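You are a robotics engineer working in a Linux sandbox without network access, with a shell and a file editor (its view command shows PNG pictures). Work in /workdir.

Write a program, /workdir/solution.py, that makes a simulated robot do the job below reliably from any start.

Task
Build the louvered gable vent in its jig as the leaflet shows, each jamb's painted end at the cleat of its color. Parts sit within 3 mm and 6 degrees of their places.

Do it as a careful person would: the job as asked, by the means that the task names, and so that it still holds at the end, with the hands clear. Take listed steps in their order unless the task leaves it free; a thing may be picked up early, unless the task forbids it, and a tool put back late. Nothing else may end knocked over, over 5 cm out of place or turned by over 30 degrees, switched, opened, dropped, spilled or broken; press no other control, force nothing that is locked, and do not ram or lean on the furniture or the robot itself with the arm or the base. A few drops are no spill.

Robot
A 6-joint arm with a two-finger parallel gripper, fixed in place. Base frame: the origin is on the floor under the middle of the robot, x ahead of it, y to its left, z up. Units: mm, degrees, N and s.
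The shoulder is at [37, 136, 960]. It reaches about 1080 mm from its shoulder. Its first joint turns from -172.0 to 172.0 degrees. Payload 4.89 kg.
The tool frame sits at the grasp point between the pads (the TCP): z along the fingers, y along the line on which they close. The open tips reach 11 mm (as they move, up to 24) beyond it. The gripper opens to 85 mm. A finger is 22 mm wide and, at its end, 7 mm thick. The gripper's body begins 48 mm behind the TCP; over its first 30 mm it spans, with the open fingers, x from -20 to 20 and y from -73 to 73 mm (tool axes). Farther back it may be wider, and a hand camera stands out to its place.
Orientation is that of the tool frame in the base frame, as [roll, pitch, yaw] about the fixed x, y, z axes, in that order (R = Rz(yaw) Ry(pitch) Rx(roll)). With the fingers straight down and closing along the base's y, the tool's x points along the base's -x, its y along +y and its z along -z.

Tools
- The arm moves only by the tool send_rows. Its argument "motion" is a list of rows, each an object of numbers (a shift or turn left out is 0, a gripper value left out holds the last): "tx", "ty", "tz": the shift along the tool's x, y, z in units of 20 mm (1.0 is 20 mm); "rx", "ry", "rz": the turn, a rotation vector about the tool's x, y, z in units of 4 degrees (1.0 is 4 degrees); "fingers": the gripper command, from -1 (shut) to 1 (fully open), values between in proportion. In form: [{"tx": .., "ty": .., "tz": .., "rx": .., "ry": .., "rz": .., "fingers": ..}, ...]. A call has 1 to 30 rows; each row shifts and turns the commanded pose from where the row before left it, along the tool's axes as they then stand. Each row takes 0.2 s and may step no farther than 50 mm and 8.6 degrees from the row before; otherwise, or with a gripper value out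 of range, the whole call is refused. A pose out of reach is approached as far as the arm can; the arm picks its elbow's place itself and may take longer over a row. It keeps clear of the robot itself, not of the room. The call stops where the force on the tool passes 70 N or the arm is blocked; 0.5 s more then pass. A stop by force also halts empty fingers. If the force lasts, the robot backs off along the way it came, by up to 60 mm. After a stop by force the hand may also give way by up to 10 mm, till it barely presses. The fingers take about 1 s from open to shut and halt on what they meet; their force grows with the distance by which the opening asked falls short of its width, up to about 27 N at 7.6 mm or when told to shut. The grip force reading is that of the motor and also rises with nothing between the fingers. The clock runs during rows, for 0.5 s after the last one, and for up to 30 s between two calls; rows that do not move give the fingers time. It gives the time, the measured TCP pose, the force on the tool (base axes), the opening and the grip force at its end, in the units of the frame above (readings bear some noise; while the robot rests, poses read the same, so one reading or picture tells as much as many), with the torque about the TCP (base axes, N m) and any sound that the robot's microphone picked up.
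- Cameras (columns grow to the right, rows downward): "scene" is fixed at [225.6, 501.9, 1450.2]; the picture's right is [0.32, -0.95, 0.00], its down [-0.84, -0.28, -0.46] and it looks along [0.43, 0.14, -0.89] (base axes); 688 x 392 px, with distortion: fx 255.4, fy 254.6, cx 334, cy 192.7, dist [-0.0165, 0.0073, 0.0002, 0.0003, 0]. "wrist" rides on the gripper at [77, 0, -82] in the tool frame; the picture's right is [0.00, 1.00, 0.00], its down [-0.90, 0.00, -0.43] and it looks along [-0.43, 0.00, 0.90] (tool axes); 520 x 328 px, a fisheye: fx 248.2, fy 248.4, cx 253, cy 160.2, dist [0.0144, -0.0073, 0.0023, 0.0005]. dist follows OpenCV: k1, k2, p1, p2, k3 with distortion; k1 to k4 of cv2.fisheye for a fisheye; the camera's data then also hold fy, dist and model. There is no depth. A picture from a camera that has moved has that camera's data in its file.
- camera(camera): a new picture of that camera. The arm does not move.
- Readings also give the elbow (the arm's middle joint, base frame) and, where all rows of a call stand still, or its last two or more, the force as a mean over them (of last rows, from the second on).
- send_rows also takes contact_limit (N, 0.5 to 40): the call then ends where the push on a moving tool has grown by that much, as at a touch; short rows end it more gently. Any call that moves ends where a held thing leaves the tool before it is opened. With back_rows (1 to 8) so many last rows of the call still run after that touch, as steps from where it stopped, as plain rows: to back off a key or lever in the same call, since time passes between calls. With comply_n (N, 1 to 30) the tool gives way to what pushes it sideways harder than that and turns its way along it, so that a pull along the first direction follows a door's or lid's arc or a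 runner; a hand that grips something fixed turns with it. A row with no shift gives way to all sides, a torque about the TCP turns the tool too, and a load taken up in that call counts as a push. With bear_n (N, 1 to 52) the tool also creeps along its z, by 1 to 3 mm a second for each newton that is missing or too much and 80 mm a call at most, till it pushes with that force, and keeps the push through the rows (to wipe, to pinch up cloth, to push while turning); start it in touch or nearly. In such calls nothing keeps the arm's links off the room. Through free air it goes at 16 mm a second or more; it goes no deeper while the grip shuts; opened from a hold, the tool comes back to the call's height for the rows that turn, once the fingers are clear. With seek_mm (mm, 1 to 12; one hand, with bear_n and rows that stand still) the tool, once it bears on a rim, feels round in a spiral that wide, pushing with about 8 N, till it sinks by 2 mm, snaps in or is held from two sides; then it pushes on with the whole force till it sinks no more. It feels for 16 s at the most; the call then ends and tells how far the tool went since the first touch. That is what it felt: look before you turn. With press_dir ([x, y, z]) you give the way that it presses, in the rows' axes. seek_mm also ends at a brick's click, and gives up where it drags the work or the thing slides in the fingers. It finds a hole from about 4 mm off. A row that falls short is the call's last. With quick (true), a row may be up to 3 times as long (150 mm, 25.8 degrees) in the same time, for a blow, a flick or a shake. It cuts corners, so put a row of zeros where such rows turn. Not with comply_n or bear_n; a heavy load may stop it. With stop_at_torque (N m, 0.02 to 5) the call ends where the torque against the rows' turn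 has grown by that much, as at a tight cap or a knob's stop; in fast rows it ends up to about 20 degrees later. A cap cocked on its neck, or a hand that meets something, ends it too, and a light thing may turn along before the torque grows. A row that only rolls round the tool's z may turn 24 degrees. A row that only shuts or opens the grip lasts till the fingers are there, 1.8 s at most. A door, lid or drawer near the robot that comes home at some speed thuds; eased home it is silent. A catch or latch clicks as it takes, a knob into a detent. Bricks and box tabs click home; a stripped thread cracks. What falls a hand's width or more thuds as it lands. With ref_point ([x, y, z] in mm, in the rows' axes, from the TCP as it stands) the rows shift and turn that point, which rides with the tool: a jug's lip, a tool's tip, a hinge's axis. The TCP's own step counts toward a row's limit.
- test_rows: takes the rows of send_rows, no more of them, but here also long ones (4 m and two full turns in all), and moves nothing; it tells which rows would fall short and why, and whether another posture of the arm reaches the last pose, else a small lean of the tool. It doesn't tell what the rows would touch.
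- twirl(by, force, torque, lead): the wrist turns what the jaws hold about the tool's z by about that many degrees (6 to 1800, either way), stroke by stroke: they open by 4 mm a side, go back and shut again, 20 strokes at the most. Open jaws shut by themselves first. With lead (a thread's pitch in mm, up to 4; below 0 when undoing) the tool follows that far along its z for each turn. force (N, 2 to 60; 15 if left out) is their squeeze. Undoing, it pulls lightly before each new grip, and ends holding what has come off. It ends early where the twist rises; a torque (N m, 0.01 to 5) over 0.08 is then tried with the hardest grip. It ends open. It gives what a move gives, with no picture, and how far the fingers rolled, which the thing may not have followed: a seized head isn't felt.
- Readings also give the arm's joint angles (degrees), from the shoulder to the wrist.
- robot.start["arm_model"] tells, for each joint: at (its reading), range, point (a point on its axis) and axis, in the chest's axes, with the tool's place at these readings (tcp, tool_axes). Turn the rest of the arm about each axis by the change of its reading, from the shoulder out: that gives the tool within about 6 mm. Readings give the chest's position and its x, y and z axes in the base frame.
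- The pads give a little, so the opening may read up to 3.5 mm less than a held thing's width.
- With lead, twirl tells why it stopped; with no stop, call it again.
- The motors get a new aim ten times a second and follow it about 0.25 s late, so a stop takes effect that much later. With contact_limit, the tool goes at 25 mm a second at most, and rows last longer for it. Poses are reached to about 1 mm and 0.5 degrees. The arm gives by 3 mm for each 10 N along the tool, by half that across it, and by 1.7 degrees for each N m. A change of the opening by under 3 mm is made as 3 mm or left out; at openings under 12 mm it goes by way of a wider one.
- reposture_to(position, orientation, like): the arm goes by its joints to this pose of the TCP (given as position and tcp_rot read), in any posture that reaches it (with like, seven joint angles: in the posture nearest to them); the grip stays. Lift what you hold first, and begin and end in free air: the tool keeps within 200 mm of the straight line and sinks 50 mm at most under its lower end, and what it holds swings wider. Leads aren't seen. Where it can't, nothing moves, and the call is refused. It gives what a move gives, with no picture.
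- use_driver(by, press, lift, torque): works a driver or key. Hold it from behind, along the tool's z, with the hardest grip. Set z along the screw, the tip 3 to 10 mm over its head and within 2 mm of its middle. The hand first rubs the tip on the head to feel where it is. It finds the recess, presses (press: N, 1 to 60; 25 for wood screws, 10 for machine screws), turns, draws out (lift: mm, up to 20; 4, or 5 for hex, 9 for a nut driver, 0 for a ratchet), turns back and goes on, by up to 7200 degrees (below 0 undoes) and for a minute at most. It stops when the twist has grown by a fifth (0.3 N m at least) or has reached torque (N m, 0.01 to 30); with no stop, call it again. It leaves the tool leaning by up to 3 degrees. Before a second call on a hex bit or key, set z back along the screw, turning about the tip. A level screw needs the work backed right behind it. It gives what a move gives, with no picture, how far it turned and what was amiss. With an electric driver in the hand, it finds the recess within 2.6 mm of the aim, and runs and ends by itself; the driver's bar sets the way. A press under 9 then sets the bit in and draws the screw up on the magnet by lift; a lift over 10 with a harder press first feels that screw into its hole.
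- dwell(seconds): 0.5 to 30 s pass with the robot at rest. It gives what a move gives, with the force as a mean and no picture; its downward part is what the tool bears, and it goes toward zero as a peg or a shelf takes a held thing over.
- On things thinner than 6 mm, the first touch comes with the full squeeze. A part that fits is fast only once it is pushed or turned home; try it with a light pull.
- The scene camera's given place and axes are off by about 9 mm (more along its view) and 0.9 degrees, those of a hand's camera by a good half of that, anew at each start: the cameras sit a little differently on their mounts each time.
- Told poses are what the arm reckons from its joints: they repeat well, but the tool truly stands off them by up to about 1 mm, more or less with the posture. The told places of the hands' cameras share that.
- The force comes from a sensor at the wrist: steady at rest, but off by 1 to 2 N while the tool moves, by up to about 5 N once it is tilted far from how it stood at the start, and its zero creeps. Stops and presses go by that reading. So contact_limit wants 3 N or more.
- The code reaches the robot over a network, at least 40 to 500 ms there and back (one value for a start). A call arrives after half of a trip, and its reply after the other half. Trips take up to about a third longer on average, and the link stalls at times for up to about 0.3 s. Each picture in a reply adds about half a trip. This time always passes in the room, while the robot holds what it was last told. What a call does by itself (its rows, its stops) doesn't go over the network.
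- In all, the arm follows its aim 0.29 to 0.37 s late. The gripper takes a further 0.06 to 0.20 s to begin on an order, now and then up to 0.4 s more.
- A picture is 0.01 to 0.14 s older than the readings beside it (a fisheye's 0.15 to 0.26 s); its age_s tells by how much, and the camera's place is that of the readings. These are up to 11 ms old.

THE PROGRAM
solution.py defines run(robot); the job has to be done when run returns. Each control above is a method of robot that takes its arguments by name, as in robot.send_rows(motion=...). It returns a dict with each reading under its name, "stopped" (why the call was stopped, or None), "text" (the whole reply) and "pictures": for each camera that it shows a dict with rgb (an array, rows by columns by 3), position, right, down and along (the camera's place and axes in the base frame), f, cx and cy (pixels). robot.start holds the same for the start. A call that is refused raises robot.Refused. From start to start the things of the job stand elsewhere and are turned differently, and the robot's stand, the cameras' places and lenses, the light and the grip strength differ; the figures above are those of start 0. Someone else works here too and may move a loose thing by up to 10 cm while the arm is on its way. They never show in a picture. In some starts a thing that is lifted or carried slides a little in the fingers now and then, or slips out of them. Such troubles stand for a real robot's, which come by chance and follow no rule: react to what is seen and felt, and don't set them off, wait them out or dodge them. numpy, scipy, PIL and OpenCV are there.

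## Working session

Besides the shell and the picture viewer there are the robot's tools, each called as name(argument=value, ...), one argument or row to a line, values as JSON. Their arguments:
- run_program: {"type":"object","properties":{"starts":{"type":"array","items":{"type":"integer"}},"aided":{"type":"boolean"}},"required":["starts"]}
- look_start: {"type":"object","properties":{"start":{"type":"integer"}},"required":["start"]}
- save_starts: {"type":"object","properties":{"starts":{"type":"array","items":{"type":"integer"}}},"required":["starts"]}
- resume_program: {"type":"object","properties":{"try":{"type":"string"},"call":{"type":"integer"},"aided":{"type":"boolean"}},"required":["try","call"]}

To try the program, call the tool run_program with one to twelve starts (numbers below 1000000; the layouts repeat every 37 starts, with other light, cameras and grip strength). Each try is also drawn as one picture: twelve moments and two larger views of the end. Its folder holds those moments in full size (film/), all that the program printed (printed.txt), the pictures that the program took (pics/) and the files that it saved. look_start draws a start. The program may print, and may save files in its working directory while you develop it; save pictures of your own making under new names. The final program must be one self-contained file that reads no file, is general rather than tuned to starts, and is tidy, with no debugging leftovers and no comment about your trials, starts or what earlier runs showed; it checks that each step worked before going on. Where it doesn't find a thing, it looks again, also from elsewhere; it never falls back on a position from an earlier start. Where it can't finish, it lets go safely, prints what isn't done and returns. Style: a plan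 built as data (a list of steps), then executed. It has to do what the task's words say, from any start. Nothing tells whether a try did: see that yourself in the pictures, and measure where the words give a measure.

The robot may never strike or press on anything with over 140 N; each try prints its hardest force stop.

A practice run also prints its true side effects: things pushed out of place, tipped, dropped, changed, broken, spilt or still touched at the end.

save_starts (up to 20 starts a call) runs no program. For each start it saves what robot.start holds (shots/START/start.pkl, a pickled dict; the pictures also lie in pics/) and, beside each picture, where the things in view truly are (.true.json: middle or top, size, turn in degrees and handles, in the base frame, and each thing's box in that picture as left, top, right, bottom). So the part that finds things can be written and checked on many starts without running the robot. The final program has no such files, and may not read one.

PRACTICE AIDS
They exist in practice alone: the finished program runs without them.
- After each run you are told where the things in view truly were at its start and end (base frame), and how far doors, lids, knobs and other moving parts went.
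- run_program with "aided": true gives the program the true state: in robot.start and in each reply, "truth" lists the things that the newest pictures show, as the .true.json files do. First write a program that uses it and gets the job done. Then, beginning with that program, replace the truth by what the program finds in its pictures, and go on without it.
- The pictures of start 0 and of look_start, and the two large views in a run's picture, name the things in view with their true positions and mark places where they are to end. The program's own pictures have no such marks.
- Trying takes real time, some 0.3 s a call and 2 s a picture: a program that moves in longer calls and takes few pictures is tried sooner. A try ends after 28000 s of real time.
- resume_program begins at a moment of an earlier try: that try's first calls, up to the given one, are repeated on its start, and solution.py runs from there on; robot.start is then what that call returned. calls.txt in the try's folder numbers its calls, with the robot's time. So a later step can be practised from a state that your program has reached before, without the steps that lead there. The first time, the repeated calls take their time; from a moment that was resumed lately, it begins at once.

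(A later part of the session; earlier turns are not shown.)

run_program(
  starts=[171,172,173,174,175,176,177,178,179,180,182,183],
)

```text
start 171: the program ran to its end; ended at 711 s after 323 calls; force stops 0; side effects: none; picture: runs/036_start171/film.png
truly, at the start (base frame, mm): red tipped jamb middle [741.0, -300.0, 773.0], turned -131.0 degrees; blue tipped jamb middle [637.0, -533.0, 773.0], turned -63.0 degrees; louver slat middle [291.0, -494.0, 772.0], turned -147.0 degrees; louver slat middle [317.0, -533.0, 772.0], turned -147.0 degrees; louver slat middle [342.0, -571.0, 772.0], turned -147.0 degrees; louver slat middle [367.0, -610.0, 772.0], turned -147.0 degrees; thick frame rail middle [516.0, -764.0, 765.0], turned 61.0 degrees; thick frame rail middle [417.0, -687.0, 771.0], turned -147.0 degrees; face frame middle [811.0, -136.0, 747.0], turned -134.0 degrees; slat stand middle [354.0, -591.0, 751.0], turned -147.0 degrees; red test cap middle [38.0, -742.0, 752.0], turned 136.0 degrees
truly, at the end (base frame, mm): red tipped jamb middle [656.0, -288.0, 785.0], turned -134.0 degrees; blue tipped jamb middle [515.0, -434.0, 785.0], turned -134.0 degrees; louver slat middle [547.0, -323.0, 781.0], turned -134.0 degrees; louver slat middle [572.0, -348.0, 781.0], turned -134.0 degrees; louver slat middle [598.0, -373.0, 781.0], turned -134.0 degrees; louver slat middle [624.0, -399.0, 781.0], turned -134.0 degrees; thick frame rail middle [652.0, -425.0, 783.0], turned 46.0 degrees; thick frame rail middle [520.0, -297.0, 783.0], turned -134.0 degrees; face frame middle [585.0, -361.0, 815.0], turned 46.0 degrees; slat stand middle [354.0, -590.0, 751.0], turned -147.0 degrees
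face frame: the fingers met something on their way to the frame
The vent is built.

start 172: the program ran to its end; ended at 589 s after 291 calls; force stops 0; side effects: none; picture: runs/036_start172/film.png
truly, at the start (base frame, mm): red tipped jamb middle [396.0, 690.0, 773.0], turned -37.0 degrees; blue tipped jamb middle [557.0, 372.0, 773.0], turned -64.0 degrees; louver slat middle [625.0, 188.0, 772.0], turned -40.0 degrees; louver slat middle [654.0, 224.0, 772.0], turned -40.0 degrees; louver slat middle [683.0, 259.0, 772.0], turned -40.0 degrees; louver slat middle [713.0, 295.0, 772.0], turned -40.0 degrees; thick frame rail middle [796.0, 433.0, 765.0], turned 147.0 degrees; thick frame rail middle [771.0, 365.0, 771.0], turned -40.0 degrees; face frame middle [229.0, 781.0, 747.0], turned -41.0 degrees; slat stand middle [698.0, 277.0, 751.0], turned -40.0 degrees
truly, at the end (base frame, mm): red tipped jamb middle [393.0, 606.0, 785.0], turned -43.0 degrees; blue tipped jamb middle [541.0, 468.0, 785.0], turned -43.0 degrees; louver slat middle [430.0, 497.0, 781.0], turned -43.0 degrees; louver slat middle [454.0, 523.0, 781.0], turned -43.0 degrees; louver slat middle [479.0, 549.0, 781.0], turned -43.0 degrees; louver slat middle [504.0, 576.0, 781.0], turned -43.0 degrees; thick frame rail middle [530.0, 604.0, 783.0], turned 137.0 degrees; thick frame rail middle [404.0, 469.0, 783.0], turned -43.0 degrees; face frame middle [467.0, 536.0, 815.0], turned 137.0 degrees; slat stand middle [697.0, 276.0, 751.0], turned -39.0 degrees
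The vent is built.

start 173: the program ran to its end; ended at 656 s after 302 calls; force stops 0; side effects: none; picture: runs/036_start173/film.png
truly, at the start (base frame, mm): red tipped jamb middle [489.0, 622.0, 773.0], turned -59.0 degrees; blue tipped jamb middle [877.0, 464.0, 773.0], turned 49.0 degrees; louver slat middle [679.0, 242.0, 772.0], turned -49.0 degrees; louver slat middle [714.0, 272.0, 772.0], turned -49.0 degrees; louver slat middle [749.0, 302.0, 772.0], turned -49.0 degrees; louver slat middle [784.0, 332.0, 772.0], turned -49.0 degrees; thick frame rail middle [819.0, 362.0, 771.0], turned -49.0 degrees; thick frame rail middle [854.0, 392.0, 771.0], turned -49.0 degrees; face frame middle [372.0, 766.0, 747.0], turned -51.0 degrees
truly, at the end (base frame, mm): red tipped jamb middle [555.0, 595.0, 785.0], turned -51.0 degrees; blue tipped jamb middle [684.0, 438.0, 785.0], turned -51.0 degrees; louver slat middle [578.0, 482.0, 781.0], turned -51.0 degrees; louver slat middle [605.0, 505.0, 781.0], turned -51.0 degrees; louver slat middle [633.0, 528.0, 781.0], turned -51.0 degrees; louver slat middle [661.0, 551.0, 781.0], turned -51.0 degrees; thick frame rail middle [549.0, 458.0, 783.0], turned -50.0 degrees; thick frame rail middle [691.0, 575.0, 783.0], turned -50.0 degrees; face frame middle [620.0, 516.0, 815.0], turned 129.0 degrees; slat stand middle [766.0, 317.0, 751.0], turned -49.0 degrees
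The vent is built.

start 174: the program ran to its end; ended at 725 s after 335 calls; force stops 0; side effects: none; picture: runs/036_start174/film.png
truly, at the start (base frame, mm): red tipped jamb middle [376.0, 647.0, 773.0], turned -39.0 degrees; blue tipped jamb middle [686.0, 525.0, 773.0], turned 132.0 degrees; louver slat middle [716.0, 317.0, 772.0], turned -51.0 degrees; louver slat middle [751.0, 346.0, 772.0], turned -51.0 degrees; louver slat middle [787.0, 375.0, 772.0], turned -51.0 degrees; louver slat middle [823.0, 404.0, 772.0], turned -51.0 degrees; thick frame rail middle [858.0, 433.0, 771.0], turned -51.0 degrees; thick frame rail middle [894.0, 462.0, 771.0], turned -51.0 degrees; face frame middle [300.0, 827.0, 747.0], turned 56.0 degrees
truly, at the end (base frame, mm): red tipped jamb middle [426.0, 623.0, 785.0], turned -41.0 degrees; blue tipped jamb middle [578.0, 489.0, 785.0], turned -41.0 degrees; louver slat middle [466.0, 516.0, 781.0], turned -41.0 degrees; louver slat middle [490.0, 543.0, 781.0], turned -41.0 degrees; louver slat middle [513.0, 570.0, 781.0], turned -41.0 degrees; louver slat middle [537.0, 597.0, 781.0], turned -41.0 degrees; thick frame rail middle [441.0, 488.0, 783.0], turned -41.0 degrees; thick frame rail middle [563.0, 626.0, 783.0], turned -41.0 degrees; face frame middle [503.0, 556.0, 815.0], turned -41.0 degrees; slat stand middle [807.0, 391.0, 751.0], turned -51.0 degrees
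fourth slat: the arm stopped in row 5: the held thing left the tool; the commanded pose is now the measured one
The vent is built.

start 175: the program ran to its end; ended at 602 s after 295 calls; force stops 0; side effects: none; picture: runs/036_start175/film.png
truly, at the start (base frame, mm): red tipped jamb middle [356.0, 788.0, 773.0], turned -38.0 degrees; blue tipped jamb middle [612.0, 570.0, 773.0], turned -48.0 degrees; louver slat middle [594.0, 334.0, 772.0], turned -47.0 degrees; louver slat middle [628.0, 366.0, 772.0], turned -47.0 degrees; louver slat middle [662.0, 397.0, 772.0], turned -47.0 degrees; louver slat middle [695.0, 428.0, 772.0], turned -47.0 degrees; thick frame rail middle [729.0, 460.0, 771.0], turned -47.0 degrees; thick frame rail middle [763.0, 491.0, 771.0], turned -47.0 degrees; face frame middle [167.0, 824.0, 747.0], turned -33.0 degrees
truly, at the end (base frame, mm): red tipped jamb middle [371.0, 699.0, 785.0], turned -39.0 degrees; blue tipped jamb middle [529.0, 573.0, 785.0], turned -39.0 degrees; louver slat middle [416.0, 594.0, 781.0], turned -39.0 degrees; louver slat middle [438.0, 622.0, 781.0], turned -39.0 degrees; louver slat middle [461.0, 650.0, 781.0], turned -39.0 degrees; louver slat middle [484.0, 678.0, 781.0], turned -39.0 degrees; thick frame rail middle [392.0, 565.0, 783.0], turned -39.0 degrees; thick frame rail middle [507.0, 708.0, 783.0], turned -39.0 degrees; face frame middle [451.0, 636.0, 815.0], turned 141.0 degrees; slat stand middle [678.0, 413.0, 751.0], turned -47.0 degrees
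The vent is built.

start 176: the program ran to its end; ended at 672 s after 281 calls; force stops 0; side effects: none; picture: runs/036_start176/film.png
truly, at the start (base frame, mm): red tipped jamb middle [452.0, 718.0, 773.0], turned -42.0 degrees; blue tipped jamb middle [641.0, 488.0, 773.0], turned -47.0 degrees; louver slat middle [654.0, 254.0, 772.0], turned -52.0 degrees; louver slat middle [690.0, 282.0, 772.0], turned -52.0 degrees; louver slat middle [726.0, 311.0, 772.0], turned -52.0 degrees; louver slat middle [762.0, 339.0, 772.0], turned -52.0 degrees; thick frame rail middle [798.0, 368.0, 771.0], turned -52.0 degrees; thick frame rail middle [834.0, 397.0, 771.0], turned -52.0 degrees; face frame middle [329.0, 867.0, 747.0], turned 35.0 degrees
truly, at the end (base frame, mm): red tipped jamb middle [452.0, 656.0, 785.0], turned -46.0 degrees; blue tipped jamb middle [593.0, 511.0, 785.0], turned -46.0 degrees; louver slat middle [484.0, 545.0, 781.0], turned -46.0 degrees; louver slat middle [509.0, 571.0, 781.0], turned -46.0 degrees; louver slat middle [535.0, 596.0, 781.0], turned -46.0 degrees; louver slat middle [560.0, 621.0, 781.0], turned -46.0 degrees; thick frame rail middle [457.0, 519.0, 783.0], turned -46.0 degrees; thick frame rail middle [588.0, 648.0, 783.0], turned -46.0 degrees; face frame middle [522.0, 583.0, 815.0], turned -46.0 degrees; slat stand middle [744.0, 325.0, 751.0], turned -52.0 degrees
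The vent is built.

start 177: the program ran to its end; ended at 1182 s after 532 calls; force stops 0; side effects: none; picture: runs/036_start177/film.png
truly, at the start (base frame, mm): red tipped jamb middle [412.0, 670.0, 773.0], turned -31.0 degrees; blue tipped jamb middle [648.0, 424.0, 773.0], turned -43.0 degrees; louver slat middle [688.0, 205.0, 772.0], turned -30.0 degrees; louver slat middle [711.0, 245.0, 772.0], turned -30.0 degrees; louver slat middle [734.0, 285.0, 772.0], turned -30.0 degrees; louver slat middle [756.0, 325.0, 772.0], turned -30.0 degrees; thick frame rail middle [779.0, 365.0, 771.0], turned -30.0 degrees; thick frame rail middle [827.0, 482.0, 765.0], turned -34.0 degrees; face frame middle [251.0, 770.0, 747.0], turned 51.0 degrees
truly, at the end (base frame, mm): red tipped jamb middle [433.0, 586.0, 785.0], turned -40.0 degrees; blue tipped jamb middle [588.0, 455.0, 785.0], turned -40.0 degrees; louver slat middle [475.0, 479.0, 781.0], turned -40.0 degrees; louver slat middle [498.0, 507.0, 781.0], turned -40.0 degrees; louver slat middle [522.0, 534.0, 781.0], turned -40.0 degrees; louver slat middle [545.0, 562.0, 781.0], turned 140.0 degrees; thick frame rail middle [451.0, 451.0, 783.0], turned -40.0 degrees; thick frame rail middle [570.0, 591.0, 783.0], turned -40.0 degrees; face frame middle [510.0, 522.0, 815.0], turned -40.0 degrees; slat stand middle [750.0, 305.0, 751.0], turned -31.0 degrees
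blue tipped jamb: the arm stopped in row 14: the held thing left the tool; the commanded pose is now the measured one
rail at the painted ends: the rail does not go down
rail at the painted ends: the rail does not go down
rail at the painted ends: the rail missed a groove
rail at the painted ends: the arm stopped in row 4: the held thing left the tool; the commanded pose is now the measured one
fourth slat: the arm stopped in row 8: the held thing left the tool; the commanded pose is now the measured one
The vent is built.

start 178: the program ran to its end; ended at 587 s after 284 calls; force stops 0; side effects: none; picture: runs/036_start178/film.png
truly, at the start (base frame, mm): red tipped jamb middle [364.0, 716.0, 773.0], turned -36.0 degrees; blue tipped jamb middle [653.0, 514.0, 773.0], turned -37.0 degrees; louver slat middle [651.0, 287.0, 772.0], turned -51.0 degrees; louver slat middle [687.0, 316.0, 772.0], turned -51.0 degrees; louver slat middle [722.0, 345.0, 772.0], turned -51.0 degrees; louver slat middle [758.0, 374.0, 772.0], turned -51.0 degrees; thick frame rail middle [794.0, 403.0, 771.0], turned -51.0 degrees; thick frame rail middle [830.0, 431.0, 771.0], turned -51.0 degrees; face frame middle [293.0, 888.0, 747.0], turned 44.0 degrees
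truly, at the end (base frame, mm): red tipped jamb middle [415.0, 667.0, 785.0], turned -49.0 degrees; blue tipped jamb middle [549.0, 515.0, 785.0], turned -49.0 degrees; louver slat middle [441.0, 555.0, 781.0], turned -48.0 degrees; louver slat middle [468.0, 579.0, 781.0], turned -48.0 degrees; louver slat middle [495.0, 603.0, 781.0], turned -48.0 degrees; louver slat middle [522.0, 626.0, 781.0], turned -48.0 degrees; thick frame rail middle [413.0, 531.0, 783.0], turned -49.0 degrees; thick frame rail middle [551.0, 652.0, 783.0], turned -49.0 degrees; face frame middle [483.0, 591.0, 815.0], turned -48.0 degrees; slat stand middle [740.0, 359.0, 751.0], turned -51.0 degrees
The vent is built.

start 179: the program ran to its end; ended at 792 s after 364 calls; force stops 0; side effects: none; picture: runs/036_start179/film.png
truly, at the start (base frame, mm): red tipped jamb middle [451.0, 698.0, 773.0], turned -41.0 degrees; blue tipped jamb middle [670.0, 475.0, 773.0], turned -48.0 degrees; louver slat middle [783.0, 267.0, 772.0], turned -26.0 degrees; louver slat middle [803.0, 308.0, 772.0], turned -26.0 degrees; louver slat middle [823.0, 349.0, 772.0], turned -26.0 degrees; louver slat middle [844.0, 390.0, 772.0], turned -26.0 degrees; thick frame rail middle [864.0, 431.0, 771.0], turned -26.0 degrees; thick frame rail middle [884.0, 473.0, 771.0], turned -26.0 degrees; face frame middle [314.0, 820.0, 747.0], turned -39.0 degrees
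truly, at the end (base frame, mm): red tipped jamb middle [478.0, 659.0, 785.0], turned -42.0 degrees; blue tipped jamb middle [627.0, 522.0, 785.0], turned -42.0 degrees; louver slat middle [516.0, 550.0, 781.0], turned -42.0 degrees; louver slat middle [540.0, 576.0, 781.0], turned -42.0 degrees; louver slat middle [564.0, 603.0, 781.0], turned -42.0 degrees; louver slat middle [589.0, 629.0, 781.0], turned -42.0 degrees; thick frame rail middle [491.0, 522.0, 783.0], turned -42.0 degrees; thick frame rail middle [615.0, 658.0, 783.0], turned -42.0 degrees; face frame middle [553.0, 591.0, 815.0], turned -43.0 degrees; slat stand middle [833.0, 370.0, 751.0], turned -26.0 degrees
rail at the painted ends: the rail slid too far in the fingers
face frame: the fingers did not close on the frame
The vent is built.

start 180: the program ran to its end; ended at 696 s after 319 calls; force stops 0; side effects: none; picture: runs/036_start180/film.png
truly, at the start (base frame, mm): red tipped jamb middle [341.0, 747.0, 773.0], turned -47.0 degrees; blue tipped jamb middle [634.0, 582.0, 773.0], turned -50.0 degrees; louver slat middle [659.0, 363.0, 772.0], turned -58.0 degrees; louver slat middle [699.0, 387.0, 772.0], turned -58.0 degrees; louver slat middle [738.0, 411.0, 772.0], turned -58.0 degrees; louver slat middle [777.0, 435.0, 772.0], turned -58.0 degrees; thick frame rail middle [816.0, 459.0, 771.0], turned -58.0 degrees; thick frame rail middle [855.0, 483.0, 771.0], turned -58.0 degrees; face frame middle [295.0, 953.0, 747.0], turned -36.0 degrees; slat stand middle [757.0, 423.0, 751.0], turned -58.0 degrees; red test cap middle [884.0, 116.0, 752.0], turned -131.0 degrees
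truly, at the end (base frame, mm): red tipped jamb middle [397.0, 707.0, 785.0], turned -41.0 degrees; blue tipped jamb middle [550.0, 575.0, 785.0], turned -41.0 degrees; louver slat middle [437.0, 600.0, 781.0], turned -41.0 degrees; louver slat middle [461.0, 627.0, 781.0], turned -41.0 degrees; louver slat middle [484.0, 654.0, 781.0], turned -41.0 degrees; louver slat middle [509.0, 681.0, 781.0], turned -41.0 degrees; thick frame rail middle [533.0, 711.0, 783.0], turned -41.0 degrees; face frame middle [473.0, 641.0, 815.0], turned -41.0 degrees; slat stand middle [758.0, 423.0, 751.0], turned -58.0 degrees
rail at the bare ends: the arm stopped in row 6: the held thing left the tool; the commanded pose is now the measured one
The vent is built.

start 182: the program ran to its end; ended at 637 s after 283 calls; force stops 0; side effects: none; picture: runs/036_start182/film.png
truly, at the start (base frame, mm): red tipped jamb middle [672.0, -229.0, 773.0], turned -130.0 degrees; blue tipped jamb middle [488.0, -504.0, 773.0], turned -144.0 degrees; louver slat middle [245.0, -458.0, 772.0], turned -142.0 degrees; louver slat middle [273.0, -494.0, 772.0], turned -142.0 degrees; louver slat middle [301.0, -531.0, 772.0], turned -142.0 degrees; louver slat middle [329.0, -567.0, 772.0], turned -142.0 degrees; thick frame rail middle [486.0, -776.0, 765.0], turned 46.0 degrees; thick frame rail middle [386.0, -640.0, 771.0], turned -142.0 degrees; face frame middle [817.0, -117.0, 747.0], turned -140.0 degrees; red test cap middle [-23.0, -674.0, 752.0], turned 131.0 degrees; slat stand middle [315.0, -549.0, 751.0], turned -142.0 degrees; red supply tail middle [-24.0, -755.0, 748.0], turned 131.0 degrees; plaster guard middle [142.0, -849.0, 768.0], turned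 -139.0 degrees; bonnet nut middle [-92.0, -748.0, 748.0], turned -139.0 degrees; valve cartridge middle [49.0, -901.0, 780.0], turned -139.0 degrees
truly, at the end (base frame, mm): red tipped jamb middle [631.0, -274.0, 785.0], turned -139.0 degrees; blue tipped jamb middle [478.0, -407.0, 785.0], turned -139.0 degrees; louver slat middle [519.0, -299.0, 781.0], turned -139.0 degrees; louver slat middle [543.0, -327.0, 781.0], turned -139.0 degrees; louver slat middle [566.0, -354.0, 781.0], turned -139.0 degrees; louver slat middle [590.0, -381.0, 781.0], turned -139.0 degrees; thick frame rail middle [615.0, -410.0, 783.0], turned 41.0 degrees; thick frame rail middle [494.0, -272.0, 783.0], turned -139.0 degrees; face frame middle [554.0, -341.0, 815.0], turned 41.0 degrees; slat stand middle [315.0, -549.0, 751.0], turned -142.0 degrees
The vent is built.

start 183: the program ran to its end; ended at 648 s after 288 calls; force stops 0; side effects: none; picture: runs/036_start183/film.png
truly, at the start (base frame, mm): red tipped jamb middle [563.0, 688.0, 773.0], turned 126.0 degrees; blue tipped jamb middle [768.0, 427.0, 773.0], turned -39.0 degrees; louver slat middle [744.0, 220.0, 772.0], turned -53.0 degrees; louver slat middle [781.0, 247.0, 772.0], turned -53.0 degrees; louver slat middle [818.0, 275.0, 772.0], turned -53.0 degrees; louver slat middle [854.0, 303.0, 772.0], turned -53.0 degrees; thick frame rail middle [891.0, 330.0, 771.0], turned -53.0 degrees; thick frame rail middle [1012.0, 482.0, 765.0], turned 87.0 degrees; face frame middle [379.0, 761.0, 747.0], turned -45.0 degrees; slat stand middle [836.0, 289.0, 751.0], turned -53.0 degrees
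truly, at the end (base frame, mm): red tipped jamb middle [567.0, 622.0, 785.0], turned -47.0 degrees; blue tipped jamb middle [705.0, 473.0, 785.0], turned -47.0 degrees; louver slat middle [596.0, 511.0, 781.0], turned -47.0 degrees; louver slat middle [622.0, 536.0, 781.0], turned -47.0 degrees; louver slat middle [648.0, 560.0, 781.0], turned -47.0 degrees; louver slat middle [675.0, 584.0, 781.0], turned -47.0 degrees; thick frame rail middle [704.0, 610.0, 783.0], turned 133.0 degrees; face frame middle [636.0, 548.0, 815.0], turned -47.0 degrees; slat stand middle [836.0, 289.0, 751.0], turned -53.0 degrees
The vent is built.
```

```bash
cd /workdir && ls && ls src* | head -50 && cat build.py && wc -l src/*.py solution.py
```

```text
__pycache__
ba.py
build.py
calls.py
cases
cases.py
dev.py
ed.py
ev.py
ev.sh
fall.py
frame_case.pkl
inhand.py
jigs.json
jigs.py
leaf.pkl
metro.py
nt.sh
o0.txt
o1.txt
pics
plan2.py
plan_t.py
post.py
reach.py
reach2.py
runs
shots
slips.py
solution.py
src
src_old
src_v2
src_v3
src_v4
src_v5
start0
stats.py
sv.py
t1.pkl
t1.py
t10.py
t11.py
t12.py
t13.py
t14.py
t15.py
t16.py
t17.py
t18.py
t19.py
t2.py
t20.py
t21.py
t3.py
t4.py
t5.py
t6.py
t7.py
t8.py
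t9.py
util.py
v
v.png
v1.png
x_dev.py
x_drop.py
x_rec.py
x_survey.py
x_t.py
src:
a_base.py
b_vision.py
c_arm.py
d_find.py
d_find2.py
e_job.py

src_old:
a_base.py
b_vision.py
c_arm.py
d_find.py
d_find2.py
e_job.py

src_v2:
a_base.py
b_vision.py
c_arm.py
d_find.py
d_find2.py
e_job.py

src_v3:
a_base.py
b_vision.py
c_arm.py
d_find.py
d_find2.py
e_job.py

src_v4:
a_base.py
b_vision.py
c_arm.py
d_find.py
d_find2.py
e_job.py

src_v5:
a_base.py
b_vision.py
c_arm.py
d_find.py
d_find2.py
e_job.py
import sys,glob,base64
src=''.join(open(f).read() for f in sorted(glob.glob('/workdir/src/*.py')))
if len(sys.argv)>1:
    for f in sys.argv[1:]:
        if f.endswith('.pkl'): src+='\n\nBLOB=%r\n'%base64.b64encode(open(f,'rb').read())
        else: src+='\n\n'+open(f).read()
else:
    src=''.join(l for l in src.splitlines(True) if '# DEV' not in l)
open('/workdir/solution.py','w').write(src)
   273 src/a_base.py
   201 src/b_vision.py
   172 src/c_arm.py
   143 src/d_find.py
   234 src/d_find2.py
   747 src/e_job.py
  1828 solution.py
  3598 total
```

```bash
cd /workdir && cat src/a_base.py src/b_vision.py
```

```text
"""Builds the louvered gable vent in its jig.

Every part has an edge model that is fitted to pictures of the wrist camera, on the bench, in the
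hand and in the jig. Lengths are in mm, angles in degrees, poses are 4 x 4 matrices.
"""
import collections
import contextlib
import itertools

import cv2
import numpy as np
from scipy.spatial import ConvexHull
from scipy.spatial.transform import Rotation

X, Y, Z = np.eye(3)


class Trouble(Exception):
    """A step did not go as planned."""


class Doubt(Trouble):
    """A picture suggests that a part is not where it was last seen."""


# ---------------------------------------------------------------- poses

def pose(shift=(0, 0, 0), turn=(0, 0, 0)):
    """The pose with this origin and this rotation vector."""
    t = np.eye(4)
    t[:3, :3] = Rotation.from_rotvec(np.radians(np.asarray(turn, float))).as_matrix()
    t[:3, 3] = shift
    return t


def turned(axis, angle):
    return pose(turn=axis * angle)


def inverse(t):
    return np.linalg.inv(t)


def carry(t, points):
    return np.asarray(points, float) @ t[:3, :3].T + t[:3, 3]


def raised(t, height):
    return pose(Z * height) @ t


def gap_between(a, b):
    """Shift and rotation vector from pose a to pose b, in a's axes."""
    d = inverse(a) @ b
    return d[:3, 3], np.degrees(Rotation.from_matrix(d[:3, :3]).as_rotvec())


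def blend(a, b, share):
    shift, turn = gap_between(a, b)
    return a @ pose(shift * share, turn * share)


def heading(t):
    return np.degrees(np.arctan2(t[1, 0], t[0, 0]))


def norm(v):
    return np.linalg.norm(v, axis=-1)


def unit(v):
    return v / np.maximum(norm(v), 1e-9)[..., None]


def sin(angle):
    return np.sin(np.radians(angle))


def cos(angle):
    return np.cos(np.radians(angle))


def tan(angle):
    return np.tan(np.radians(angle))


# ---------------------------------------------------------------- shapes

def block(xs, ys, zs):
    return np.array(list(itertools.product(xs, ys, zs)), float)


def chamfered(xs, ys, zs, chamfer):
    inset = np.array([chamfer, -chamfer])
    return np.vstack([block(xs, ys, (zs[0], zs[1] - chamfer)),
                      block(np.sort(xs) + inset, np.sort(ys) + inset, zs[1:])])


def ring(centre, radius, sides=8):
    angles = np.arange(sides + 1) * 360 / sides
    points = np.asarray(centre) + radius * np.stack([cos(angles), sin(angles), 0 * angles], 1)
    return list(zip(points[:-1], points[1:]))


def faces_of(solid):
    """The planes (outward normal, offset) that bound a convex solid."""
    planes = ConvexHull(solid).equations
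    return planes[np.unique(planes.round(3) + 0.0, axis=0, return_index=True)[1]]


class Shape:
    """Convex solids and the short pieces of line that show on them: creases and marks."""

    PIECE = 12.0

    def __init__(self, solids, marks=(), plain=()):
        self.corners = np.vstack(list(solids) + list(plain))
        self.radius = norm(self.corners).max()
        hulls = [faces_of(s) for s in list(solids) + list(plain)]
        most = max(len(h) for h in hulls)
        self.planes = np.array([h[np.arange(most) % len(h)] for h in hulls])
        pieces = [p for mark in marks for p in self.split(*mark)]
        for solid, hull in zip(solids, hulls):
            on = np.abs(solid @ hull[:, :3].T + hull[:, 3]) < 1e-4
            for i, j in itertools.combinations(range(len(hull)), 2):
                ends = solid[on[:, i] & on[:, j]]
                if len(ends) >= 2:
                    pieces += [p for p in self.split(ends[0], ends[-1]) if self.is_crease(*p)]
        self.pieces = np.array(pieces).reshape(-1, 2, 3)

    def split(self, a, b):
        points = np.linspace(a, b, int(np.ceil(norm(np.subtract(b, a)) / self.PIECE)) + 1)
        return list(zip(points[:-1], points[1:]))

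    def holds(self, points, margin=0.0):
        depth = np.einsum('nk,spk->nsp', points, self.planes[..., :3]) + self.planes[..., 3]
        return (depth < margin).all(2).any(1)

    def is_crease(self, a, b):
        u, v = np.linalg.svd((b - a)[None])[2][1:]
        angles = np.arange(24)[:, None] * 15 + 7
        inside = self.holds((a + b) / 2 + 0.2 * (cos(angles) * u + sin(angles) * v))
        return 0 < inside.sum() < 24 and (inside == np.roll(inside, 12)).any()

    def hides(self, eye, points):
        """Which points (in the shape's axes) it hides from the eye."""
        rays = points - eye
        height = self.planes[..., :3] @ eye + self.planes[..., 3] + 0.02
        rate = np.einsum('nk,spk->nsp', rays, self.planes[..., :3])
        rate[np.abs(rate) < 1e-9] = 1e-9
        cut = -height / rate
        enter = np.where(rate < 0, cut, 0).max(2)
        leave = np.where(rate > 0, cut, 1).min(2)
        return ((leave - enter) * norm(rays)[:, None] > 0.3).any(1)


# Parts: x along the length, y across, z up, the origin in the middle.
JAMB_SIZE = np.array([220.0, 18.0, 56.0])
RAIL_SIZE = np.array([201.0, 14.7, 50.0])
SLAT_SIZE = np.array([201.0, 8.0, 52.0])
FRAME_SIZE = np.array([248.0, 234.0, 15.0])
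SIZES = {'red jamb': JAMB_SIZE, 'blue jamb': JAMB_SIZE, 'rail': RAIL_SIZE, 'slat': SLAT_SIZE, 'frame': FRAME_SIZE}
FRAME_BAR = 32.2
JAMB_X = 101.0                 # a jamb's middle from the jig's
RAIL_Y, RAIL_GROOVE = 92.0, (15.2, 17.6)       # the groove's width at its floor and at its top
MOUTHS_Y, MOUTH = (-36.4, -0.4, 35.6, 71.6), 11.0
LOUVER = 35.0                  # the slats' lean from upright, away from the painted ends
GROOVE_FLOOR = 6.0
DOWEL_Y, DOWEL_OUT, DOWEL_HEIGHT = 60.0, 4.5, 10.0
JIG_BOARD, JIG_PANEL, STAND_BOARD = 12.0, 6.0, 6.0
LEAFLET = (420.0, 152.0, 264.0)    # width, and how far back and how high its top edge lies


def bar_shape(size):
    return Shape([block(*[(-s / 2, s / 2) for s in size])])


def jamb_shape(side):
    """A jamb with its painted end at -x and its grooves towards side * y."""
    end, half, top = JAMB_SIZE / 2
    floor = GROOVE_FLOOR - top
    run = (top - floor) * tan(LOUVER)
    walls = [(y + s * MOUTH / 2 - run, y + s * MOUTH / 2) for y in MOUTHS_Y for s in (-1, 1)]
    walls += [tuple(y + s * width / 2 for width in RAIL_GROOVE) for y in (-RAIL_Y, RAIL_Y) for s in (-1, 1)]
    walls = sorted(walls + [(-end, -end), (end, end)])
    front = (0, side * half)
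    teeth = [np.vstack([block((a[0], b[0]), front, [floor]), block((a[1], b[1]), front, [top])])
             for a, b in zip(walls[::2], walls[1::2])]
    body = [block((-end, end), (0, -side * half), (-top, top)), block((-end, end), front, (-top, floor))]
    paint, back = walls[1][1], -side * half
    marks = [((paint, 0, top), (paint, back, top)), ((paint, back, top), (paint, back, -top))]
    dowel = block((-2.6, 2.6), (-2.6, 2.6), (0, DOWEL_HEIGHT))
    dowels = [dowel + (s * DOWEL_Y, -side * DOWEL_OUT, top) for s in (-1, 1)]
    return Shape(body + teeth, marks, dowels)


def frame_shape():
    x, y, z = FRAME_SIZE / 2
    inner_x, inner_y = x - FRAME_BAR, y - FRAME_BAR
    bars = [block((s * inner_x, s * x), (-y, y), (-z, z)) for s in (-1, 1)]
    bars += [block((-inner_x, inner_x), (s * inner_y, s * y), (-z, z)) for s in (-1, 1)]
    holes = block((-1, 1), (-1, 1), [1]) * (JAMB_X + DOWEL_OUT, DOWEL_Y, z)
    return Shape(bars, [piece for hole in holes for piece in ring(hole, 3.6)])


def jig_shape():
    """The jig: x from the red cleat to the blue one, y away from them, the origin on its board."""
    solids = [block((-129, 129), (-129, 129), (-JIG_BOARD, 0)),
              chamfered((-91.5, 91.5), (-110.5, 110.5), (0, JIG_PANEL), 1.8)]
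    marks = []
    for sx, sy in itertools.product((-1, 1), repeat=2):
        solids += [chamfered((sx * 110.5, sx * 128.5), (sy * 70, sy * 128.5), (0, 16), 3),
                   chamfered((sx * 70, sx * 114), (sy * 110.5, sy * 128.5), (0, 16), 3)]
        marks += ring((sx * 119, sy * 95.6, 17), 3.2)
    return Shape(solids, marks)


def leaflet_shape():
    width, back, height = LEAFLET
    sides = (-width / 2, width / 2)
    return Shape([np.vstack([block(sides, (0, back + 20), [0]), block(sides, (back, back + 20), [height])])])


def finger_reach(opening):
    """How far the finger tips stand out beyond the TCP."""
    return 24 - 57 * (1 - np.sqrt(1 - ((opening / 2 - 5) / 59) ** 2))


def hand_shape(opening):
    """The fingers and their links, somewhat larger than life, in the tool's axes."""
    half, tip = opening / 2, finger_reach(opening)
    solids = []
    for s in (-1, 1):
        solids += [np.vstack([block((-12, 12), (s * (half - 1), s * (half + 9)), [tip + 1.5]),
                              block((-12, 12), (s * (half - 1), s * (half + 16)), [tip - 14, tip - 45])]),
                   np.vstack([block((-21, 21), (s * (half - 1), s * (half + 28)), [tip - 39]),
                              block((-21, 21), (0, s * 78), [-85])])]
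    return Shape([], plain=solids)


def hand_points(opening):
    """Points on the outside of the fingers, and on the gripper's body, the camera and the wrist."""
    half, tip, across = opening / 2, finger_reach(opening), np.linspace(-1, 1, 7)
    finger = np.vstack([block(11 * across, (half, half + 7), [tip]),
                        block(11 * across, [half + 9], [tip - 4]), block(11 * across, [half + 11], [tip - 8]),
                        block(11 * across, [half + 13], tip - np.arange(12, 37, 6)),
                        block(20 * across, (half + 5, half + 16, half + 27), [tip - 48]),
                        block(20 * across, (25, half + 30), (-50, -75)),
                        block(14 * across, [64 + half / 5], np.add((-58, -70), -half / 2))])
    body = [block(20 * across, 18 * across, [-48]), block(38 * across, 36 * across, [-78]),
            block(78 + 23 * across, 24 * across, (-72, -105))]
    body += [np.array(ring(-Z * back, radius))[:, 0] for back, radius in ((130, 45), (180, 45), (230, 60), (290, 65))]
    return np.vstack([finger, finger * (1, -1, 1)]), np.vstack(body)


SHAPES = {'red jamb': jamb_shape(-1), 'blue jamb': jamb_shape(1), 'rail': bar_shape(RAIL_SIZE),
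          'slat': bar_shape(SLAT_SIZE), 'frame': frame_shape(), 'jig': jig_shape(), 'leaflet': leaflet_shape()}


class Thing:
    """A thing of some kind at a pose."""

    def __init__(self, kind, at):
        self.kind, self.at, self.shape = kind, at, SHAPES[kind]


def is_clear(points, things, margin):
    for thing in things:
        near = carry(inverse(thing.at), points)
        near = near[norm(near) < thing.shape.radius + 2 * margin]
        if len(near) and thing.shape.holds(near, margin).any():
            return False
    return True


# ---------------------------------------------------------------- pictures

class Picture:
    """One picture. `mount` is the camera's true pose in its told one."""

    def __init__(self, data, mount, tool=None, opening=None):
        self.data, self.mount, self.tool = data, mount, tool
        self.rgb = cv2.GaussianBlur(data['rgb'].astype(np.float32), (0, 0), 0.6)
        self.fisheye = data.get('model') == 'fisheye'
        self.told = pose(data['position'])
        self.told[:3, :3] = Rotation.from_matrix(np.stack([data[k] for k in ('right', 'down', 'along')], 1)).as_matrix()
        self.hand = None if tool is None else hand_shape(opening)

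    @property
    def camera(self):
        return self.told @ self.mount

    @property
    def eye(self):
        return self.camera[:3, 3]

    def lens(self, points):
        """Pixels of points given in the camera's axes."""
        x, y, z = np.moveaxis(points, -1, 0)
        k = self.data['dist']
        if self.fisheye:
            r = np.hypot(x, y) + 1e-9
            t = np.arctan2(r, z)
            scale = t * (1 + t * t * (k[0] + t * t * (k[1] + t * t * (k[2] + t * t * k[3])))) / r
            u, v = x * scale, y * scale
        else:
            a, b = (np.clip(c / np.maximum(z, 1e-3), -3, 3) for c in (x, y))
            r2 = a * a + b * b
            scale = 1 + r2 * (k[0] + r2 * (k[1] + r2 * k[4]))
            u = a * scale + 2 * k[2] * a * b + k[3] * (r2 + 2 * a * a)
            v = b * scale + 2 * k[3] * a * b + k[2] * (r2 + 2 * b * b)
        return np.stack([self.data['cx'] + self.data['f'] * u, self.data['cy'] + self.data['fy'] * v], -1)

    def pixels(self, points):
        return self.lens(carry(inverse(self.camera), points))

    def on_level(self, pixels, height):
        """Where the rays through these pixels meet a level plane (NaN if they pass above it)."""
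        flat = (np.asarray(pixels, float) - (self.data['cx'], self.data['cy'])) / (self.data['f'], self.data['fy'])
        wanted = flat.copy()
        for _ in range(5):
            radius = norm(flat)[..., None]
            rays = np.concatenate([unit(flat) * np.sin(radius), np.cos(radius)] if self.fisheye
                                  else [flat, np.ones_like(radius)], -1)
            flat += wanted - (self.lens(rays) - (self.data['cx'], self.data['cy'])) / (self.data['f'], self.data['fy'])
        rays = rays @ self.camera[:3, :3].T
        return self.eye + rays * (height - self.eye[2]) / np.where(rays[..., 2:] < -0.1, rays[..., 2:], np.nan)

    def shows(self, pixels, border=4):
        rows, columns = self.rgb.shape[:2]
        u, v = np.moveaxis(pixels, -1, 0)
        inside = (u > border) & (u < columns - 1 - border) & (v > border) & (v < rows - 1 - border)
        if self.fisheye:
            inside &= np.hypot(u - self.data['cx'], v - self.data['cy']) < 1.04 * self.data['f'] - border
        return inside

    def sample(self, pixels, image=None):
        flat = pixels.reshape(-1, pixels.shape[-2], 2).astype(np.float32)
        out = cv2.remap(self.rgb if image is None else image, flat[..., 0], flat[..., 1], cv2.INTER_LINEAR,
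                        borderMode=cv2.BORDER_REPLICATE)
        return out.reshape(pixels.shape[:-1] + out.shape[2:])

    def visible(self, points, things):
        """Which points lie in the picture and are hidden neither by the hand nor by the things."""
        seen = self.shows(self.pixels(points))
        screens = [(t.shape, t.at) for t in things] + ([(self.hand, self.tool)] if self.hand else [])
        for shape, at in screens:
            if seen.any():
                back = inverse(at)
                seen[seen] = ~shape.hides(carry(back, self.eye), carry(back, points[seen]))
        return seen


class Edges:
    """The visible pieces of a thing in a picture, and the colour steps found across each of them."""

    STEP = 0.5

    def __init__(self, picture, thing, others, reach):
        self.picture, self.thing = picture, thing
        pieces = thing.shape.pieces
        along = np.linspace(0.12, 0.88, 8)[:, None]
        points = carry(thing.at, pieces[:, :1] + along * (pieces[:, 1:] - pieces[:, :1]))
        screens = [thing] + [t for t in others if t is not thing]
        seen = picture.visible(points[:, [0, -1]].reshape(-1, 3), screens).reshape(-1, 2).all(1)
        pixels = picture.pixels(points)
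        seen &= norm(pixels[:, -1] - pixels[:, 0]) > 1.0
        pixels, self.index = pixels[seen], np.flatnonzero(seen)
        self.middle = pieces[seen].mean(1)
        self.count = len(pixels)
        if not self.count:
            return
        chord = pixels[:, -1] - pixels[:, 0]
        self.normal = unit(chord)[:, ::-1] * (1, -1)
        self.origin = picture.pixels(carry(thing.at, self.middle))
        across = np.arange(-reach - 1, reach + 1.01, self.STEP)
        spots = pixels[:, :, None] + across[:, None] * self.normal[:, None, None]
        profile = picture.sample(spots).mean(1)
        slope = norm(profile[:, 2:] - profile[:, :-2])
        left, peak, right = slope[:, :-2], slope[:, 1:-1], slope[:, 2:]
        is_step = (peak > left) & (peak >= right) & picture.shows(spots[:, 4, 2:-2], 1)
        self.strength = is_step * peak / (norm(profile[:, 2:-2]) + 60)
        bend = np.minimum(left - 2 * peak + right, -1e-9)
        self.offset = across[2:-2] + self.STEP * np.clip((left - right) / (2 * bend), -0.5, 0.5)
        self.weight = np.minimum(norm(chord) / 8, 1) * np.where(self.crowded(chord), 0.15, 1)

    def crowded(self, chord):
        """Which pieces have a parallel neighbour too near to be told from it."""
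        apart = self.origin[None] - self.origin[:, None]
        across = np.abs(np.einsum('ijk,ik->ij', apart, self.normal))
        along = np.abs(np.einsum('ijk,ik->ij', apart, unit(chord)))
        parallel = np.abs(self.normal @ self.normal.T) > 0.95
        return (parallel & (across > 0.2) & (across < 2.5) & (along < 0.6 * norm(chord)[:, None])).any(1)

    def match(self, spread):
        """For each piece: how far off the likeliest step lies (pixels), and its strength."""
        now = ((self.picture.pixels(carry(self.thing.at, self.middle)) - self.origin) * self.normal).sum(1)
        off = self.offset - now[:, None]
        best = (self.strength * np.exp(-0.5 * (off / spread) ** 2)).argmax(1)
        rows = np.arange(self.count)
        return off[rows, best], self.strength[rows, best]

    def slopes(self):
        """How the pieces move across the picture with the thing's pose and with the camera's."""
        to_camera = inverse(self.picture.camera) @ self.thing.at
        points = carry(to_camera, self.middle)
        lens = self.picture.lens
        rate = np.stack([((lens(points + 0.05 * e) - lens(points - 0.05 * e)) * self.normal).sum(1) * 10
                         for e in np.eye(3)], 1)
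        own = rate @ to_camera[:3, :3]
        return (np.hstack([own, np.radians(np.cross(self.middle, own))]),
                -np.hstack([rate, np.radians(np.cross(points, rate))]))


def fit(pictures, groups, others=(), reach=6.0, mount_slack=None, jitter=None):
    """Moves things till their edges lie on those of the pictures.

    A group is (things, slack): they move as one, and slack holds the likely error of the first
    one's pose along and about its own axes. A thing may be in several groups. With mount_slack the
    camera's mount is fitted too, with jitter a small error of each picture's pose.
    Returns the share of each thing's visible edges that was found, and their number.
    """
    things = list(dict.fromkeys(t for members, _ in groups for t in members))
    slacks = [slack for _, slack in groups]
    slacks += [mount_slack] * (mount_slack is not None) + [jitter] * (len(pictures) if jitter is not None else 0)
    stiffness = 1 / np.maximum(np.concatenate(slacks), 1e-4) ** 2
    moved = np.zeros(len(stiffness))
    told = [p.told for p in pictures]
    screens = list(dict.fromkeys([*things, *others]))
    for window, spreads in ((reach, reach * np.array([0.7, 0.5, 0.35, 0.25])), (3.0, (1.2, 1.0, 0.8, 0.8))):
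        edges = [e for e in (Edges(p, t, screens, window) for p in pictures for t in things) if e.count]
        for spread in spreads:
            normal, pull = np.diag(stiffness), -stiffness * moved
            for e in edges:
                off, strength = e.match(spread)
                weight = e.weight * strength ** 2 / (strength ** 2 + 0.04 ** 2) / (1 + (off / (0.5 * spread)) ** 2)
                of_thing, of_camera = e.slopes()
                rows = np.zeros((e.count, len(moved)))
                for k, (members, _) in enumerate(groups):
                    if e.thing in members:
                        local = inverse(members[0].at) @ e.thing.at
                        push = of_thing[:, :3] @ local[:3, :3].T
                        twist = of_thing[:, 3:] @ local[:3, :3].T + np.radians(np.cross(local[:3, 3], push))
                        rows[:, 6 * k:6 * k + 6] = np.hstack([push, twist])
                k = 6 * len(groups)
                if mount_slack is not None:
                    rows[:, k:k + 6] = of_camera
                    k += 6
                if jitter is not None:
                    k += 6 * pictures.index(e.picture)
                    rows[:, k:k + 6] = of_camera
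                weighted = rows.T * weight / (0.5 * spread) ** 2
                normal += weighted @ rows
                pull += weighted @ off
            step = np.linalg.solve(normal, pull)
            moved += step
            steps = iter(pose(s[:3], s[3:]) for s in step.reshape(-1, 6))
            for members, _ in groups:
                change = members[0].at @ next(steps) @ inverse(members[0].at)
                for thing in members:
                    thing.at = change @ thing.at
            if mount_slack is not None:
                pictures[0].mount[:] = pictures[0].mount @ next(steps)
            for picture, change in zip(pictures, steps):
                picture.told = picture.told @ change
    found = {t: [0.0, 0.0] for t in things}
    for e in edges:
        off, strength = e.match(0.8)
        found[e.thing][0] += (e.weight * (np.abs(off) < 0.9) * np.minimum(strength / 0.04, 1)).sum()
        found[e.thing][1] += e.weight.sum()
    fit.edges = edges; fit.moved = moved; fit.cov = np.linalg.inv(normal); fit.told = [p.told for p in pictures]  # DEV
    for picture, was in zip(pictures, told):
        picture.told = was
    return {t: (hit / max(total, 1e-9), total) for t, (hit, total) in found.items()}
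```

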